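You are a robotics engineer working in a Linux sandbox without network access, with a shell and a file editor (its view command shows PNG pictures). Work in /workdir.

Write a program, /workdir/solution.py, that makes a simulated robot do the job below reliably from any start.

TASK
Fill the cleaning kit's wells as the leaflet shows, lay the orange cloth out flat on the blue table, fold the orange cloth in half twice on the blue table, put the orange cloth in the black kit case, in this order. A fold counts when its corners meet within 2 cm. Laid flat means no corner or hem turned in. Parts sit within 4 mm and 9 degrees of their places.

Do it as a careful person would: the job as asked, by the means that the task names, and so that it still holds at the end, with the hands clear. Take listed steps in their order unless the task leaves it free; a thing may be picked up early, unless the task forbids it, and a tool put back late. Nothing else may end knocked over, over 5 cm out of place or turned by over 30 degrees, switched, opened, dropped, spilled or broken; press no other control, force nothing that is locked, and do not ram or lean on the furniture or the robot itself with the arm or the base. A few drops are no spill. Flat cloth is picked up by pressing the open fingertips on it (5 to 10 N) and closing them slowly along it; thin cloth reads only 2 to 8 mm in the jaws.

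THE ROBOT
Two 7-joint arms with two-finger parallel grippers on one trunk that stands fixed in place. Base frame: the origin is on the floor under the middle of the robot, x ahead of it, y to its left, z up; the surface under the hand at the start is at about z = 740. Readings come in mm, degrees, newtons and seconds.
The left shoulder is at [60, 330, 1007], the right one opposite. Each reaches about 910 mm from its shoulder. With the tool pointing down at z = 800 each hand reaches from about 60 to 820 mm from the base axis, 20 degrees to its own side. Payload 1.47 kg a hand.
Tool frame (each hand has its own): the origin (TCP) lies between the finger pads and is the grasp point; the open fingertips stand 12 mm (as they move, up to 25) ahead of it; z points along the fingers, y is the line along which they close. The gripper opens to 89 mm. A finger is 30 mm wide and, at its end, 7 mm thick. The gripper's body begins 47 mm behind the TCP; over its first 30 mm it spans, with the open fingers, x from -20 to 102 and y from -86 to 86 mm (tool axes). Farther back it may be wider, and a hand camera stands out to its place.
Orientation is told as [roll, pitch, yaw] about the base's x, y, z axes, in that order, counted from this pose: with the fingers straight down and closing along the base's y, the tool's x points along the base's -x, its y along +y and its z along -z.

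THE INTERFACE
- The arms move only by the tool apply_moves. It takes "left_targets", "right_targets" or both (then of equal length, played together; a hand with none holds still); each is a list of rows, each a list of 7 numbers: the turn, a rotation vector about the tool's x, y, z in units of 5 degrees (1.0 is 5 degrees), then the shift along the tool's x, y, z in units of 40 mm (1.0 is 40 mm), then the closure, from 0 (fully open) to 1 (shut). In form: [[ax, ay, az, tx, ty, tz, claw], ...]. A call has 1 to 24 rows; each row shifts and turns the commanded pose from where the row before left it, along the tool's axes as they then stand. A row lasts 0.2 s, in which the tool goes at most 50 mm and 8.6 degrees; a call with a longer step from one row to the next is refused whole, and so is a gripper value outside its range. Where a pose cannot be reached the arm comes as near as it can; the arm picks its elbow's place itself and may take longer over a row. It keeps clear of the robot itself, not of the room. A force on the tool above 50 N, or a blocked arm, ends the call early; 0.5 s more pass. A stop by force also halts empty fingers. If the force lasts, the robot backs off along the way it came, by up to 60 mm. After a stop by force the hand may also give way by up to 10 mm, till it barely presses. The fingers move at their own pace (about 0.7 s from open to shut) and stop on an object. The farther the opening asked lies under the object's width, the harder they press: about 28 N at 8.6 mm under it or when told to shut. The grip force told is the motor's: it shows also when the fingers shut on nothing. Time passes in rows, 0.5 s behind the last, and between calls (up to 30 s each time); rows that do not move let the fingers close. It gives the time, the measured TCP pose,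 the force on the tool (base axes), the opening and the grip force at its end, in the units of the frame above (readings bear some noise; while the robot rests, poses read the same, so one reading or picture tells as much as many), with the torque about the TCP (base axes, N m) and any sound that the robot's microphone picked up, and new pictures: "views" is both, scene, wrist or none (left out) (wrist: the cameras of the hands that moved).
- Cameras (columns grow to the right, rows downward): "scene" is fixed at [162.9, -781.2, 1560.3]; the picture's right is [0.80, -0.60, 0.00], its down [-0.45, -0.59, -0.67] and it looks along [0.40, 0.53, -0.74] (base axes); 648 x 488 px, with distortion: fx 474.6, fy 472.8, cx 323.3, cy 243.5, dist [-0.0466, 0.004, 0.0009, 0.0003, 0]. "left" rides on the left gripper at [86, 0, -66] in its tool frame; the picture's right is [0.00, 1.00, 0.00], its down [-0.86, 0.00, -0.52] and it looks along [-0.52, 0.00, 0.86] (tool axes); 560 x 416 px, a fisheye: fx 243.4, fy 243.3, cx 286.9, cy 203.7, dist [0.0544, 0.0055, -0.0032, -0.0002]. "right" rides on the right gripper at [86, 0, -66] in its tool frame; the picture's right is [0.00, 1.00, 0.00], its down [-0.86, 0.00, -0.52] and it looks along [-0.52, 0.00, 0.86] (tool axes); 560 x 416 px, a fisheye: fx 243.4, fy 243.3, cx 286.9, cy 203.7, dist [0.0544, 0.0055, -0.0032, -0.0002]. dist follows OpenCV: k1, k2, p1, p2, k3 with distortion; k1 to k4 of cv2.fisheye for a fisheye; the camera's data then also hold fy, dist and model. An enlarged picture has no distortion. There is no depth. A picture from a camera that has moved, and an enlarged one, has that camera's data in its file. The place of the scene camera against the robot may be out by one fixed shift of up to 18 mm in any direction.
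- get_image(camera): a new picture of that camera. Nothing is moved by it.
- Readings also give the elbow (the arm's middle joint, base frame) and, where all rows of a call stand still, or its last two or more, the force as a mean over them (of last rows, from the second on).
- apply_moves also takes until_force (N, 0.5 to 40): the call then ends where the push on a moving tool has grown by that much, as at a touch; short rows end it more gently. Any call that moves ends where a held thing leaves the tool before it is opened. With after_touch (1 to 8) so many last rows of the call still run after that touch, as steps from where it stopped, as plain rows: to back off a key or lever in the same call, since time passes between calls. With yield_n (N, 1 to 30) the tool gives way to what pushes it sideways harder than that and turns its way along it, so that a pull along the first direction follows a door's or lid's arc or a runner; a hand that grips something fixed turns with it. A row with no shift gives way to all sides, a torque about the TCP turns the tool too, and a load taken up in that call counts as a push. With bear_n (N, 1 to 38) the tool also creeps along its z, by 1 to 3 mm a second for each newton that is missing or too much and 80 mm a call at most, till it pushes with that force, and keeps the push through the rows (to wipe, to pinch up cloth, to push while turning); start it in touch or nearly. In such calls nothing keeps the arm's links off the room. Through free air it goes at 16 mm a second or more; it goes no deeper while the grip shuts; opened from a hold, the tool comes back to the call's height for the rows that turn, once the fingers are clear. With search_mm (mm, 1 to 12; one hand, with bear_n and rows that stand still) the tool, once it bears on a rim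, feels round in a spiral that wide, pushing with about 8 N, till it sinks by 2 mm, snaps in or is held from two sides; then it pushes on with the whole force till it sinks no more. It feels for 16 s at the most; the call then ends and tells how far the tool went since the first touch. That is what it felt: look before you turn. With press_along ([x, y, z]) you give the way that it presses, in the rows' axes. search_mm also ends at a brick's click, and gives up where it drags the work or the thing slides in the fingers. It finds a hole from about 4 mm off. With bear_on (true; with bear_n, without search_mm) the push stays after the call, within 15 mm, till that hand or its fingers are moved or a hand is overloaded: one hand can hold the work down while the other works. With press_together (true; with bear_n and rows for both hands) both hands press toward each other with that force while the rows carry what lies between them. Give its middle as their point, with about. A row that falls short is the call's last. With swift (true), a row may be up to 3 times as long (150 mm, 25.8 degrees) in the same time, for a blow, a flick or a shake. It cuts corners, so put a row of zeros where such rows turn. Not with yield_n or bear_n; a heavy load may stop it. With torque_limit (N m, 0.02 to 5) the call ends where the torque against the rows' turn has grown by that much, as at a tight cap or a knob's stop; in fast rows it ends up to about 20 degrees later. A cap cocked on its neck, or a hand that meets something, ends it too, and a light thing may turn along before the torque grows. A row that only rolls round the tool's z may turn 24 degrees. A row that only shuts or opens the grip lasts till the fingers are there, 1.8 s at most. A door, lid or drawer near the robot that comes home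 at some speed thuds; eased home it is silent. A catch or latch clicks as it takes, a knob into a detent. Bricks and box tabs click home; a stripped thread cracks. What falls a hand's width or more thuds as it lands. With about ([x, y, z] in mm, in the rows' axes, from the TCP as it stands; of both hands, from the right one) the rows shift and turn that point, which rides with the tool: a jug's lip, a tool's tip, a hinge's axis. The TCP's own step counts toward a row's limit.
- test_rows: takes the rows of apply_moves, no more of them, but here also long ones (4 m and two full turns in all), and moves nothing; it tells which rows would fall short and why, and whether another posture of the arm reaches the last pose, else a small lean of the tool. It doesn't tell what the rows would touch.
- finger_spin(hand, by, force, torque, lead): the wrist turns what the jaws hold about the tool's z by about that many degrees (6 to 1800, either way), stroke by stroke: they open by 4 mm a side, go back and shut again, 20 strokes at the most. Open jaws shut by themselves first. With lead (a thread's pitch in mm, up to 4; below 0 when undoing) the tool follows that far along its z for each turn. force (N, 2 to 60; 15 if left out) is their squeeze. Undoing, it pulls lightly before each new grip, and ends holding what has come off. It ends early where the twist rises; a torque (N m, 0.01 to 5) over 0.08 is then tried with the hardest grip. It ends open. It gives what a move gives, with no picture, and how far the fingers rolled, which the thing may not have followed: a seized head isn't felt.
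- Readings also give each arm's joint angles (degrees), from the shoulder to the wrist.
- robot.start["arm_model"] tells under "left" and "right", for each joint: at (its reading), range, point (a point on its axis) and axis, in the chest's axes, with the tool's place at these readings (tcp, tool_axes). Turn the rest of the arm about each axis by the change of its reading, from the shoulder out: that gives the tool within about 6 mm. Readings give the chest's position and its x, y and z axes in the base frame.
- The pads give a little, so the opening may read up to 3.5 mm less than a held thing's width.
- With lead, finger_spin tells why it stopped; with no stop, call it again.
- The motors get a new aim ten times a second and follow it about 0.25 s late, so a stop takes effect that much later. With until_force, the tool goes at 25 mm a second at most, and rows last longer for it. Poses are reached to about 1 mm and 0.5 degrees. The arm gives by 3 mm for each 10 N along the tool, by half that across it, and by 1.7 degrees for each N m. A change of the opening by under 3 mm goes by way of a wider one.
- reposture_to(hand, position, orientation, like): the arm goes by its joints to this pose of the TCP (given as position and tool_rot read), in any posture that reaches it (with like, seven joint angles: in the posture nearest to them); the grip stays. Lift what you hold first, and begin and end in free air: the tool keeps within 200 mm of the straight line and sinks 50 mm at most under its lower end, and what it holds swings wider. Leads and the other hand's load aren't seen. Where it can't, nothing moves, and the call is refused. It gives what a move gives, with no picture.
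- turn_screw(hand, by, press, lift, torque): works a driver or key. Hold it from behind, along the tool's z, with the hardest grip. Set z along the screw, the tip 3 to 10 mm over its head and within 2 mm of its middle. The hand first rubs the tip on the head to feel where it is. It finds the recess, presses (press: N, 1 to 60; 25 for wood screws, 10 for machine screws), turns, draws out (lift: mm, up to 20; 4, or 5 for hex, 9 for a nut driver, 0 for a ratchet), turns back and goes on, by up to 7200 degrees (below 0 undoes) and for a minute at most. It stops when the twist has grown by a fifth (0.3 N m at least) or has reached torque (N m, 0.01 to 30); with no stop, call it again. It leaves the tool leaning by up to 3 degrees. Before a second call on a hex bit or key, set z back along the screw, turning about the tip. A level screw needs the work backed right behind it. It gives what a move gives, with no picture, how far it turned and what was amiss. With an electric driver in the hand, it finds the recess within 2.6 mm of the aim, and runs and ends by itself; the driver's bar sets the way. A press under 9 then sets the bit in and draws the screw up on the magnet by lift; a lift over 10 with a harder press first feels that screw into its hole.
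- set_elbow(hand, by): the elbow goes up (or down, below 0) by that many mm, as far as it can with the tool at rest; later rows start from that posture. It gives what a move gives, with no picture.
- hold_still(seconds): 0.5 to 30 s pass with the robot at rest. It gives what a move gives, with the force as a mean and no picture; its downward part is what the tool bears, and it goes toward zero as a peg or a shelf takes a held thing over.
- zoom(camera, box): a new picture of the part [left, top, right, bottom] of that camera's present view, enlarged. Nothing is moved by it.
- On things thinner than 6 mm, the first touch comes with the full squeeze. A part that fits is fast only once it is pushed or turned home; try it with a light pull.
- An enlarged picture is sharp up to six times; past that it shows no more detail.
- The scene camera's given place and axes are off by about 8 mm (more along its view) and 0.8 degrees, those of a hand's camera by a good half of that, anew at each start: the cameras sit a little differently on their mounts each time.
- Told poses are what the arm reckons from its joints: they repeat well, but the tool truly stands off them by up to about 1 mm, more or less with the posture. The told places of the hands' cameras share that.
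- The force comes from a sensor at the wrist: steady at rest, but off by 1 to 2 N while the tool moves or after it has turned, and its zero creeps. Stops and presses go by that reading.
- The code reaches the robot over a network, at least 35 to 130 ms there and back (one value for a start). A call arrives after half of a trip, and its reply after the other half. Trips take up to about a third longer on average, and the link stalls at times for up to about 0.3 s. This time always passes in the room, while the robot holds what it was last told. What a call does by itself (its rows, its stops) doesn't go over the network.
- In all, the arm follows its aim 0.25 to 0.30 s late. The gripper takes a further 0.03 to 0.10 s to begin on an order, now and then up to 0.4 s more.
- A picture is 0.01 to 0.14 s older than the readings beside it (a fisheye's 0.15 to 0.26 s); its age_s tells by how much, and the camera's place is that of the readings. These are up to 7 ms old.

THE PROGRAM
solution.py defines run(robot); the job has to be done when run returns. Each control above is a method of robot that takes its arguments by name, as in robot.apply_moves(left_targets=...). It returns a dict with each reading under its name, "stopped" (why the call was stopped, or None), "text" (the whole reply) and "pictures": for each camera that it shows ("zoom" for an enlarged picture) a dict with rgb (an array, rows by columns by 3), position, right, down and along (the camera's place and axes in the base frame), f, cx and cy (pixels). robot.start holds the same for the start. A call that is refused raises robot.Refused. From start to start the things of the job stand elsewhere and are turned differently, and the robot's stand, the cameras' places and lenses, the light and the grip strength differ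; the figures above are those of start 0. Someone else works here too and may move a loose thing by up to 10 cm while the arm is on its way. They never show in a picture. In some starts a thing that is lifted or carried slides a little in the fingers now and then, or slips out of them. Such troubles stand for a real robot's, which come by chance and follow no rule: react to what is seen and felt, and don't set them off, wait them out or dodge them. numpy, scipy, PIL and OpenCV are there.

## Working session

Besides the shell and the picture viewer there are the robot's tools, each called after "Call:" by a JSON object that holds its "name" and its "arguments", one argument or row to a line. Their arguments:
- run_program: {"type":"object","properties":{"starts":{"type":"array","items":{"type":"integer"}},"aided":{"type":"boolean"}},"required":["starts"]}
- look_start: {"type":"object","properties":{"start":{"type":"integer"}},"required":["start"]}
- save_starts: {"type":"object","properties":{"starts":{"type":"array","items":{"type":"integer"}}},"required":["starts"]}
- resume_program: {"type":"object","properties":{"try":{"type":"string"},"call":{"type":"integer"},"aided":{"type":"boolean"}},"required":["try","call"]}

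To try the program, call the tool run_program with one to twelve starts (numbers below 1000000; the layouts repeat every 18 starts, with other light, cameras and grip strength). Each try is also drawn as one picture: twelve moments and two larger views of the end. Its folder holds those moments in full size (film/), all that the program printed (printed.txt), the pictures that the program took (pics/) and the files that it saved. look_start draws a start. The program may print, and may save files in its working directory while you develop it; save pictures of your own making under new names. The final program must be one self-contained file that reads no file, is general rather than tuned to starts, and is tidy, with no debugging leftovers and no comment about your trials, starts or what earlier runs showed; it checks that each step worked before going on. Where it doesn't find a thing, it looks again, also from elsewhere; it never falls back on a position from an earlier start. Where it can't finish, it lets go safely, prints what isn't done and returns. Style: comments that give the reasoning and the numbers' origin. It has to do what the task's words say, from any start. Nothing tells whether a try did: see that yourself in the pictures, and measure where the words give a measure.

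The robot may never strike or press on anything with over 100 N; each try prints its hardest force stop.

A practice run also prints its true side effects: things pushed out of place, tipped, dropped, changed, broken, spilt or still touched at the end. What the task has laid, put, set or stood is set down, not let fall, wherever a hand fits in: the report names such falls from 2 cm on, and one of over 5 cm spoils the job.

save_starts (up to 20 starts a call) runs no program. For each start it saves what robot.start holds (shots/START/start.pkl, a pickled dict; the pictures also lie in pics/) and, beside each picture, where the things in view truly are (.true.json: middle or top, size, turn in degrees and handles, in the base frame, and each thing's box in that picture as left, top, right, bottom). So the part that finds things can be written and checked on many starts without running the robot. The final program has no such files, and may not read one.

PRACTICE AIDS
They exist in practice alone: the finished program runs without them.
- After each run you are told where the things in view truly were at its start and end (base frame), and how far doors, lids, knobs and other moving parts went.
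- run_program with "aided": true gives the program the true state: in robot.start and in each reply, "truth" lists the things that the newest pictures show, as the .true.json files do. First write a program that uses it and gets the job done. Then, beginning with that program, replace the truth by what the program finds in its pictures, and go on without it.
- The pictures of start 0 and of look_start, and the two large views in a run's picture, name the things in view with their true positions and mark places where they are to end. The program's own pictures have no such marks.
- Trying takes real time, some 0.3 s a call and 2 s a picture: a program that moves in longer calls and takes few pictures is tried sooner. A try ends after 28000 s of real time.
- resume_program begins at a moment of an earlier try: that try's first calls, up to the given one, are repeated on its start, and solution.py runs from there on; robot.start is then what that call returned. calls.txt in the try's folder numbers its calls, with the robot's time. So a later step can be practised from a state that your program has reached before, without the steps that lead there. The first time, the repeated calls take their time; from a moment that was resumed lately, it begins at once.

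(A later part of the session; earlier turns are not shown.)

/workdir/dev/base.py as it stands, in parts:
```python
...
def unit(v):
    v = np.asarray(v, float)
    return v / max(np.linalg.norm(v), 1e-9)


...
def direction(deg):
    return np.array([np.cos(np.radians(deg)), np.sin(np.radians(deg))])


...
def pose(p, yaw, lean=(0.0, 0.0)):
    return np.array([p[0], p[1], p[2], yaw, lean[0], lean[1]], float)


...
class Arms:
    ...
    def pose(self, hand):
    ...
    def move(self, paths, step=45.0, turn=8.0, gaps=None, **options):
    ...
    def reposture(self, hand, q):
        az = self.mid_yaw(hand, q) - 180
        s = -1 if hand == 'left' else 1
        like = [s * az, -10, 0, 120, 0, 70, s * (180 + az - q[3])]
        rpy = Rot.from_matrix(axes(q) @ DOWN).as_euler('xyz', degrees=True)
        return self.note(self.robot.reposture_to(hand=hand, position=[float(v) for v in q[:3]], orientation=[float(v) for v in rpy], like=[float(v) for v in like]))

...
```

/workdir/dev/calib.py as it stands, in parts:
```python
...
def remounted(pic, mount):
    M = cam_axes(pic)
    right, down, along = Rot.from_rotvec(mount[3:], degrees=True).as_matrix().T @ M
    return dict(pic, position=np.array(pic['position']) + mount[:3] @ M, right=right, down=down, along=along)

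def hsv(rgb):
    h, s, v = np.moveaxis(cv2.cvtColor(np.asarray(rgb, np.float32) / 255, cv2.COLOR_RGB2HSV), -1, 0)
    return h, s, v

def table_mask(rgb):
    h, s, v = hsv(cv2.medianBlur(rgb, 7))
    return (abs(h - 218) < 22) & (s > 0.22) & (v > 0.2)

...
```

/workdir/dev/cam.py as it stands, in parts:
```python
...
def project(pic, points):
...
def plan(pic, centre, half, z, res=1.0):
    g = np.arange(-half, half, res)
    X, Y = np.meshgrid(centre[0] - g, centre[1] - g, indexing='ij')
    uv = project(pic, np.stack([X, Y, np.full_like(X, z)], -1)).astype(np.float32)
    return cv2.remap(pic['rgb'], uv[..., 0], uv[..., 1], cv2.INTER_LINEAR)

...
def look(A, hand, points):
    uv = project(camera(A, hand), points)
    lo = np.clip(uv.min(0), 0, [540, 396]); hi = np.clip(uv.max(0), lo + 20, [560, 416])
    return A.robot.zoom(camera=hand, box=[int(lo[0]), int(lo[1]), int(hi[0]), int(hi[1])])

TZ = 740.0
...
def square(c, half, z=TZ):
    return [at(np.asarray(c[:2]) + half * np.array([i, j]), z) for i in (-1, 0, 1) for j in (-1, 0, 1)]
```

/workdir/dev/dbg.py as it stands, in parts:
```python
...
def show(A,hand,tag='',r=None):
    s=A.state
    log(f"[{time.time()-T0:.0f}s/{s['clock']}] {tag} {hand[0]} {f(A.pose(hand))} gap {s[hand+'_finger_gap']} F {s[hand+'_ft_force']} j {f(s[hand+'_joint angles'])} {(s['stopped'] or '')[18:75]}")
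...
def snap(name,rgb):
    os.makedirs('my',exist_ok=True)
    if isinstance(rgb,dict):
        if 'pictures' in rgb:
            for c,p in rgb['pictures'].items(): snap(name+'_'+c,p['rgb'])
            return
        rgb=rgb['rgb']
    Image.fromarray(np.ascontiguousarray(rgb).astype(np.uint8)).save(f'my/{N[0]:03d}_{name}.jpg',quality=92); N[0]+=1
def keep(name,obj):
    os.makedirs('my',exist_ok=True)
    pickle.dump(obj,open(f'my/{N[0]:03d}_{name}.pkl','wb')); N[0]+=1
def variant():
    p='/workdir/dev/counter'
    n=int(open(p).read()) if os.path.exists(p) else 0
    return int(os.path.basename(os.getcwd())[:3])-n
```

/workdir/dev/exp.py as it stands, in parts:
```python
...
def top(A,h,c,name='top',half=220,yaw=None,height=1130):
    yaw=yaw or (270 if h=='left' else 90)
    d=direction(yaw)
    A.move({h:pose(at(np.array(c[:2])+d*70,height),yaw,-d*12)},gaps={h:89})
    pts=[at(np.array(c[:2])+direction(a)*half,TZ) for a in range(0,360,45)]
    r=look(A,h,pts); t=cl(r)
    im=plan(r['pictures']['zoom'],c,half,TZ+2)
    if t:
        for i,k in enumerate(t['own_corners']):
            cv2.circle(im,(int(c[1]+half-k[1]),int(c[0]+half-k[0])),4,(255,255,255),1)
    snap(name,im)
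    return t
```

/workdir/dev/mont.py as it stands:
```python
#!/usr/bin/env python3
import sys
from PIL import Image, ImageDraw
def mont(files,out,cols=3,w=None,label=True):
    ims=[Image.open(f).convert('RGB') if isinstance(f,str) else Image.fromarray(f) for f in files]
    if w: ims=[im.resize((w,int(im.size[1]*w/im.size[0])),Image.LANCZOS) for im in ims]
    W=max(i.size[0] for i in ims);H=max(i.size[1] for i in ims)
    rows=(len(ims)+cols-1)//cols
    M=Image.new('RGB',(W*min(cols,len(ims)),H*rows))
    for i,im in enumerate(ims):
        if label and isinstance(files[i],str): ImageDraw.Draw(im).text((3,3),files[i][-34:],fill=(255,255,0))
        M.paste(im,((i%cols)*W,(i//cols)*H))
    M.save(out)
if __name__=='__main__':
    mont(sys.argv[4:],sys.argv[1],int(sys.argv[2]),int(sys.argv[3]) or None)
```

```bash
cd /workdir && cat > dev/t2.py <<'E'
import sys,pickle,time; sys.path.insert(0,'dev')
from calib import *
np.set_printoptions(precision=1,suppress=True,linewidth=200)
M=pickle.load(open('dev/mounts022.pkl','rb'))
R=[];S=[]
for s in range(12):
    D=pickle.load(open(f'runs/022_start{s}/my/000_D.pkl','rb'))
    T=[t for k in D if k[0]=='truth' for t in D[k] if t['name']=='black kit case' and 'centre' in t][0]
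    u=direction(T['yaw']); v=direction(T['yaw']+90); c0=np.array(T['centre'][:2]); c=c0+u*99
    obs=[];sz=[]
    for n in range(5):
        P=remounted(D['right',n],M[s,'right'])
        im=plan(P,c,125,766,0.5); h,sa,va=hsv(im); g=im.min(2)
        ref=np.median(g[230:270,230:270].max(0)); 
        m=((g>ref*0.62)&(sa<0.3)).astype(np.uint8)
        cs,hi=cv2.findContours(m,cv2.RETR_CCOMP,cv2.CHAIN_APPROX_NONE)
        k=np.argmax([cv2.contourArea(x) for x in cs]); holes=[x for x,q in zip(cs,hi[0]) if q[3]==k and cv2.contourArea(x)>800]
        if len(holes)!=3: continue
        rs=[cv2.minAreaRect(x) for x in [cs[k]]+holes]
        p=[c+125-np.array(r[0][::-1])/2 for r in rs]
        o=[0]+sorted([1,2,3],key=lambda i:p[i]@v)
        obs.append((P['position'],[at(p[i],766) for i in o])); sz.append([sorted(np.array(rs[i][1])/2) for i in o])
    if len(obs)<3: print(s,'few'); continue
    X=[]
    for i in range(4):
        Aa=np.zeros((3,3));b=np.zeros(3)
        for o,p in obs:
            d=unit(p[i]-o); Q=np.eye(3)-np.outer(d,d); Aa+=Q;b+=Q@o
        x=np.linalg.solve(Aa,b); X.append([(x[:2]-c0)@u,(x[:2]-c0)@v,x[2]])
    X=np.array(X); print(s,T['yaw'],len(obs),X[0],(X[1:]-X[0]).ravel()); R.append(X);S.append(np.median(sz,0))
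print(np.median(R,0)); print(np.median(S,0))
E
python3 dev/t2.py
cat > dev/t3.py <<'E'
import sys,pickle,time; sys.path.insert(0,'dev')
from calib import *
from mont import mont
M=pickle.load(open('dev/mounts022.pkl','rb'))
ims=[]
for s in (1,6,3,11):
    D=pickle.load(open(f'runs/022_start{s}/my/000_D.pkl','rb'))
    T=[t for k in D if k[0]=='truth' for t in D[k] if t['name']=='orange cloth'][0]
    c=np.array(T['centre'][:2]); P=[remounted(D['left',n],M[s,'left']) for n in (1,2)]
    t=time.time()
    G=[]
    for p in P:
        g=np.log(p['rgb'][...,:2].sum(2)+10.0).astype(np.float32)
        g=cv2.GaussianBlur(g,(0,0),0.8)-cv2.GaussianBlur(g,(0,0),3)
        g=g/np.sqrt(cv2.GaussianBlur(g*g,(0,0),3)+1e-5)
        G.append(dict(p,rgb=g))
    Z=np.arange(-4,66,1.5); cost=[]
    for z in Z:
        a,b=[plan(g,c,150,TZ+z) for g in G]
        cost.append(cv2.GaussianBlur((a-b)**2,(0,0),4))
    cost=np.array(cost); H=Z[cost.argmin(0)]; print(time.time()-t)
    ims+=[plan(P[0],c,150,TZ),np.clip(plan(G[0],c,150,TZ)*60+128,0,255).astype(np.uint8),cv2.applyColorMap(np.clip((H+4)*6,0,255).astype(np.uint8),cv2.COLORMAP_TURBO)[...,::-1],np.clip(cost.min(0)*200,0,255).astype(np.uint8)]
mont(ims,'pics/a.png',4)
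E
python3 dev/t3.py
```

```text
0 -90.0 5 [ 64.1   3.4 839.3] [ 38.8 -64.1 -70.7  38.8  -2.1 -71.2  38.9  57.9 -71.4]
1 -90.0 5 [101.5   0.  766.5] [  1.4 -59.6   2.    1.4   2.3   1.9   1.3  62.2   1.8]
2 -90.0 5 [ 78.2   2.2 801.7] [ 23.5 -62.  -32.5  23.7   0.  -32.7  24.2  60.1 -33.2]
3 -90.0 4 [ 99.9  -0.1 766.3] [  1.7 -59.7   0.4   1.4   2.1   0.9   1.4  62.    0.7]
4 -90.0 4 [101.5   1.7 768.8] [  1.3 -60.4   0.2   1.7   1.9  -0.2   1.8  62.3   0.2]
5 -90.0 5 [ 99.4   0.4 767.1] [  1.5 -59.9   0.6   1.6   2.1   0.1   1.6  62.    0.1]
6 -90.0 5 [ 58.6  -1.6 766.3] [ 43.  -58.6   0.5  42.7   3.4  -2.4  43.2  63.7  -6.2]
7 -90.0 4 [ 61.7   3.8 787. ] [ 40.9 -64.5 -19.5  40.7  -2.  -20.   40.8  58.5 -20.8]
8 -90.0 5 [ 56.1  23.  840.8] [ 47.  -82.7 -72.1  46.5 -20.2 -72.6  46.1  39.6 -72.3]
9 -90.0 4 [ 88.2   5.8 787.3] [ 13.3 -65.8 -19.   13.2  -3.8 -19.4  13.2  56.2 -20.2]
10 -90.0 4 [ 77.9   9.3 795.9] [ 23.5 -68.3 -26.9  23.2  -6.4 -28.   22.8  53.9 -27.8]
11 1.0 5 [101.4  -0.2 767.9] [  1.9 -59.9  -0.1   1.5   2.   -0.    1.3  62.   -0. ]
[[ 83.2   1.9 777.9]
 [102.2 -59.8 768.4]
 [102.2   2.1 768. ]
 [102.3  62.3 767.9]]
[[ 76.7 200.7]
 [ 29.   56.7]
 [ 22.6  23.2]
 [ 34.1  35.1]]
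0.7731673717498779
0.3570876121520996
0.3252263069152832
0.32214879989624023
```

View /workdir/pics/a.png

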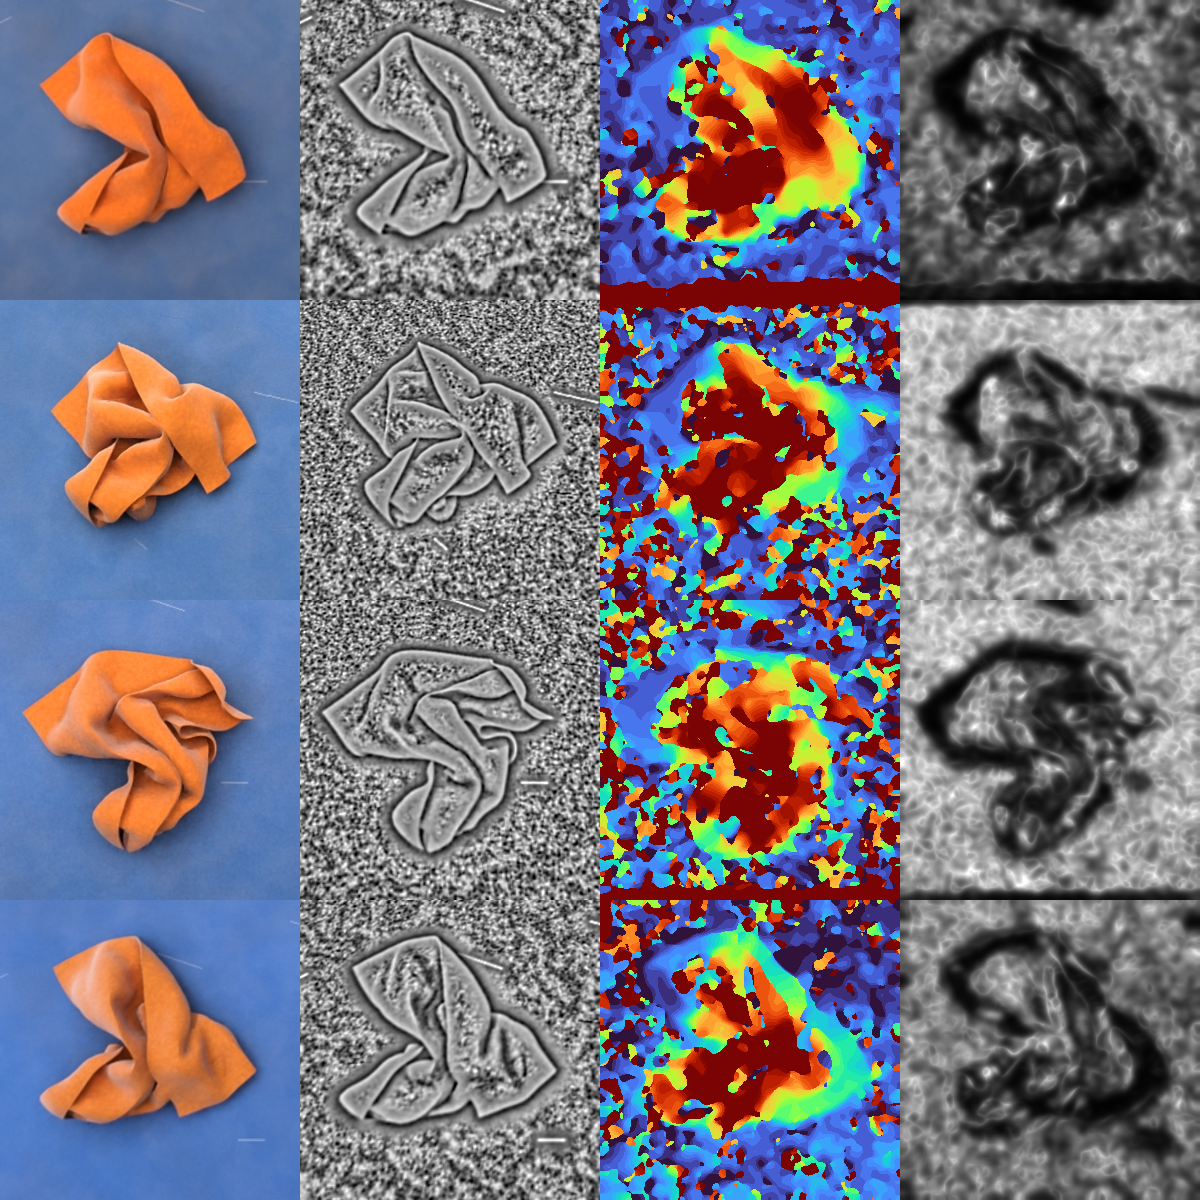

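```bash
cd /workdir
cat > dev/t3.py <<'E'
import sys,pickle,time; sys.path.insert(0,'dev')
from calib import *
from mont import mont
np.set_printoptions(precision=2,suppress=True,linewidth=200)
M=pickle.load(open('dev/mounts022.pkl','rb'))
rows=[[] for i in range(4)]
for s in range(12):
    D=pickle.load(open(f'runs/022_start{s}/my/000_D.pkl','rb'))
    P=[remounted(D['right',n],M[s,'right']) for n in range(5)]
    meds=[np.median(p['rgb'][table_mask(p['rgb'])],0) for p in P]
    print(s,meds[0],meds[2],meds[4],np.median(D['left',1]['rgb'][table_mask(D['left',1]['rgb'])],0))
    for p,m in zip(P,meds): p['rgb']=np.clip(p['rgb']*([80,115,175]/m),0,255).astype(np.uint8)
    for r,(name,side) in enumerate((('solvent bottle',0),('swab tube',0),('reel cleaner',1),('reel cleaner',-1))):
        T=[t for k in D if k[0]=='truth' for t in D[k] if t['name']==name][0]; c=at(T['centre'],TZ)
        ok=[p for p in P if (abs(project(p,[c,c+UP*87])-280)<265).all()] or P
        if side: n=direction(T['yaw']+90*side); p=max(ok,key=lambda p:(p['position']-c)[:2]@n/(p['position'][2]-TZ)); c=c+at(n*14,0)
        else: p=max(ok,key=lambda p:np.linalg.norm((p['position']-c)[:2])/(p['position'][2]-TZ)); n=unit((p['position']-c)[:2])
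        a,b=np.meshgrid(np.arange(-33,33,.6),np.arange(115,-35,-.8))
        uv=project(p,c+a[...,None]*at([-n[1],n[0]],0)+b[...,None]*UP).astype(np.float32)
        rows[r].append(cv2.remap(p['rgb'],uv[...,0],uv[...,1],cv2.INTER_CUBIC))
mont(sum(rows,[]),'pics/a.png',12)
E
python3 dev/t3.py
```

```text
0 [ 80. 112. 165.] [ 80. 111. 164.] [ 82. 113. 168.] [ 97. 130. 188.]
1 [ 86. 106. 142.] [ 85. 106. 141.] [ 84. 103. 139.] [ 94. 118. 158.]
2 [ 87. 120. 176.] [ 81. 112. 164.] [ 79. 109. 160.] [ 87. 126. 188.]
3 [ 85. 117. 168.] [ 79. 109. 157.] [ 85. 116. 167.] [ 97. 133. 192.]
4 [ 86. 114. 156.] [ 91. 121. 165.] [ 89. 119. 162.] [110. 141. 197.]
5 [ 82. 111. 160.] [ 81. 110. 160.] [ 84. 112. 162.] [ 96. 125. 178.]
6 [ 83. 114. 158.] [ 85. 117. 162.] [ 83. 113. 157.] [ 94. 133. 188.]
7 [ 92. 125. 180.] [100. 135. 193.] [ 93. 125. 179.] [108. 153. 227.]
8 [ 79. 111. 172.] [ 82. 115. 177.] [ 80. 112. 174.] [ 89. 125. 185.]
9 [ 77. 111. 175.] [ 80. 115. 181.] [ 75. 110. 173.] [ 86. 129. 206.]
10 [ 83. 116. 171.] [ 85. 118. 173.] [ 79. 113. 165.] [ 95. 130. 187.]
11 [ 80. 112. 177.] [ 83. 118. 185.] [ 81. 117. 184.] [ 85. 127. 198.]
```

View /workdir/pics/a.png

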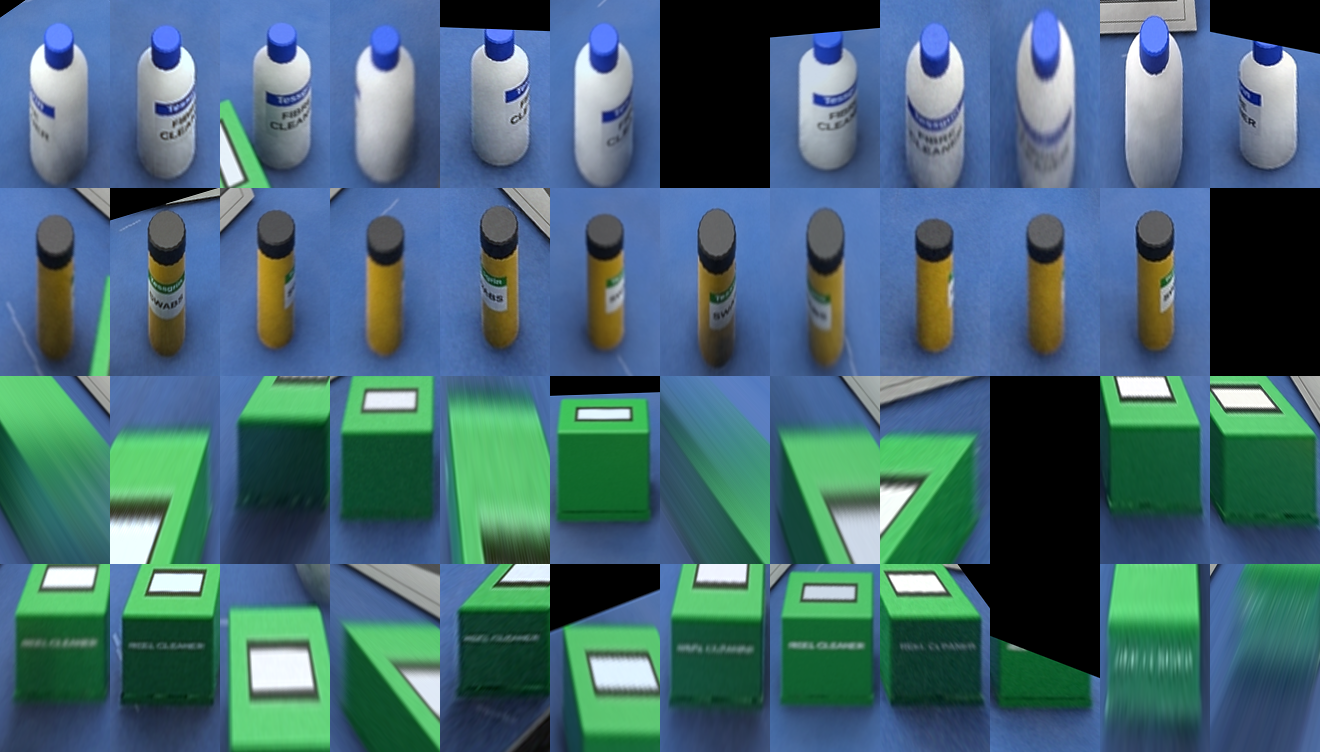

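```bash
cd /workdir && cat > solution.py <<'E'
import sys; sys.path.insert(0,'/workdir/dev')
from exp import *
def run(robot):
    A=Arms(robot); h='right'
    A.reposture(h,pose([520,-250,1050],180,(30,0)))
    c=np.array([842.0, -245.0, 873.0]); u=at(direction(-84),0); n=at(direction(6),0); v=unit(n*0.45+UP*0.89); c=c-n*28
    A.move({h:pose([600,-280,920],180,(75,0))}); show(A,h)
    for i,(a,b) in enumerate([(35,45),(165,45),(-100,-80),(35,-80),(165,-80)]):
        p=c+a*u+b*v
        snap('lf',look(A,h,[p+u*i*45+v*j*45 for i in(-1,1) for j in (-1,1)])['pictures']['zoom'])
    A.move({h:pose([520,-200,950],180)})
    D={}
    for name,p,top in (('bottle',[537,-41],827),('tube',[670,-228],822),('reel',[629,-166],812)):
        A.move({h:pose(at(p+direction(90)*86,top+60),90)})
        D[name,'nadir']=look(A,h,square(p,40,top))['pictures']['zoom']; snap(name,D[name,'nadir'])
        for y in (90,200,310):
            A.move({h:pose(at(p,top+35),y)})
            D[name,y]=look(A,h,square(p,30,top)+square(p,30,TZ))['pictures']['zoom']; snap(name,D[name,y])
    keep('D',D)
E
```

```text
(no output)
```

Call:
{"name": "run_program", "arguments": {
  "starts": [1],
  "aided": true
}}

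```text
start 1: the program ran to its end; ended at 53 s after 34 calls; force stops 0; side effects: none; picture: runs/023_start1/film.png
truly, at the start (base frame, mm): solvent bottle middle [537.0, -41.0, 784.0], turned 46.0 degrees; swab tube middle [670.0, -228.0, 781.0], turned -96.0 degrees; reel cleaner middle [629.0, -166.0, 776.0], turned -54.0 degrees; orange cloth middle [458.0, 291.0, 760.0], its own corners [[374.0, 351.0, 745.0], [448.0, 292.0, 741.0], [411.0, 231.0, 757.0], [523.0, 401.0, 741.0]], 26% lying open; blue table top [630.0, 50.0, 740.0], turned -90.0 degrees; black kit case top [440.0, -204.0, 744.0], turned -90.0 degrees
truly, at the end (base frame, mm): solvent bottle middle [537.0, -41.0, 784.0], turned 46.0 degrees; swab tube middle [670.0, -228.0, 781.0], turned -96.0 degrees; reel cleaner middle [629.0, -166.0, 776.0], turned -54.0 degrees; orange cloth middle [458.0, 291.0, 760.0], its own corners [[374.0, 351.0, 745.0], [448.0, 292.0, 741.0], [411.0, 231.0, 757.0], [523.0, 401.0, 741.0]], 26% lying open; blue table top [630.0, 50.0, 740.0], turned -90.0 degrees; black kit case top [440.0, -204.0, 744.0], turned -90.0 degrees; leaflet middle [842.0, -245.0, 873.0], turned -84.0 degrees; black kit case middle [440.0, -240.0, 755.0], turned -90.0 degrees
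```

```bash
cd /workdir && cat runs/023_start1/log.txt; python3 dev/mont.py pics/a.png 6 230 runs/023_start1/my/*.jpg
```

```text
[5s/5.3]  r [601, -280, 920, 180, 75, 1] gap 88.8 F [2.7, -3.0, 3.1] j [23, 3, -16, 143, -170, 41, 175] 
```

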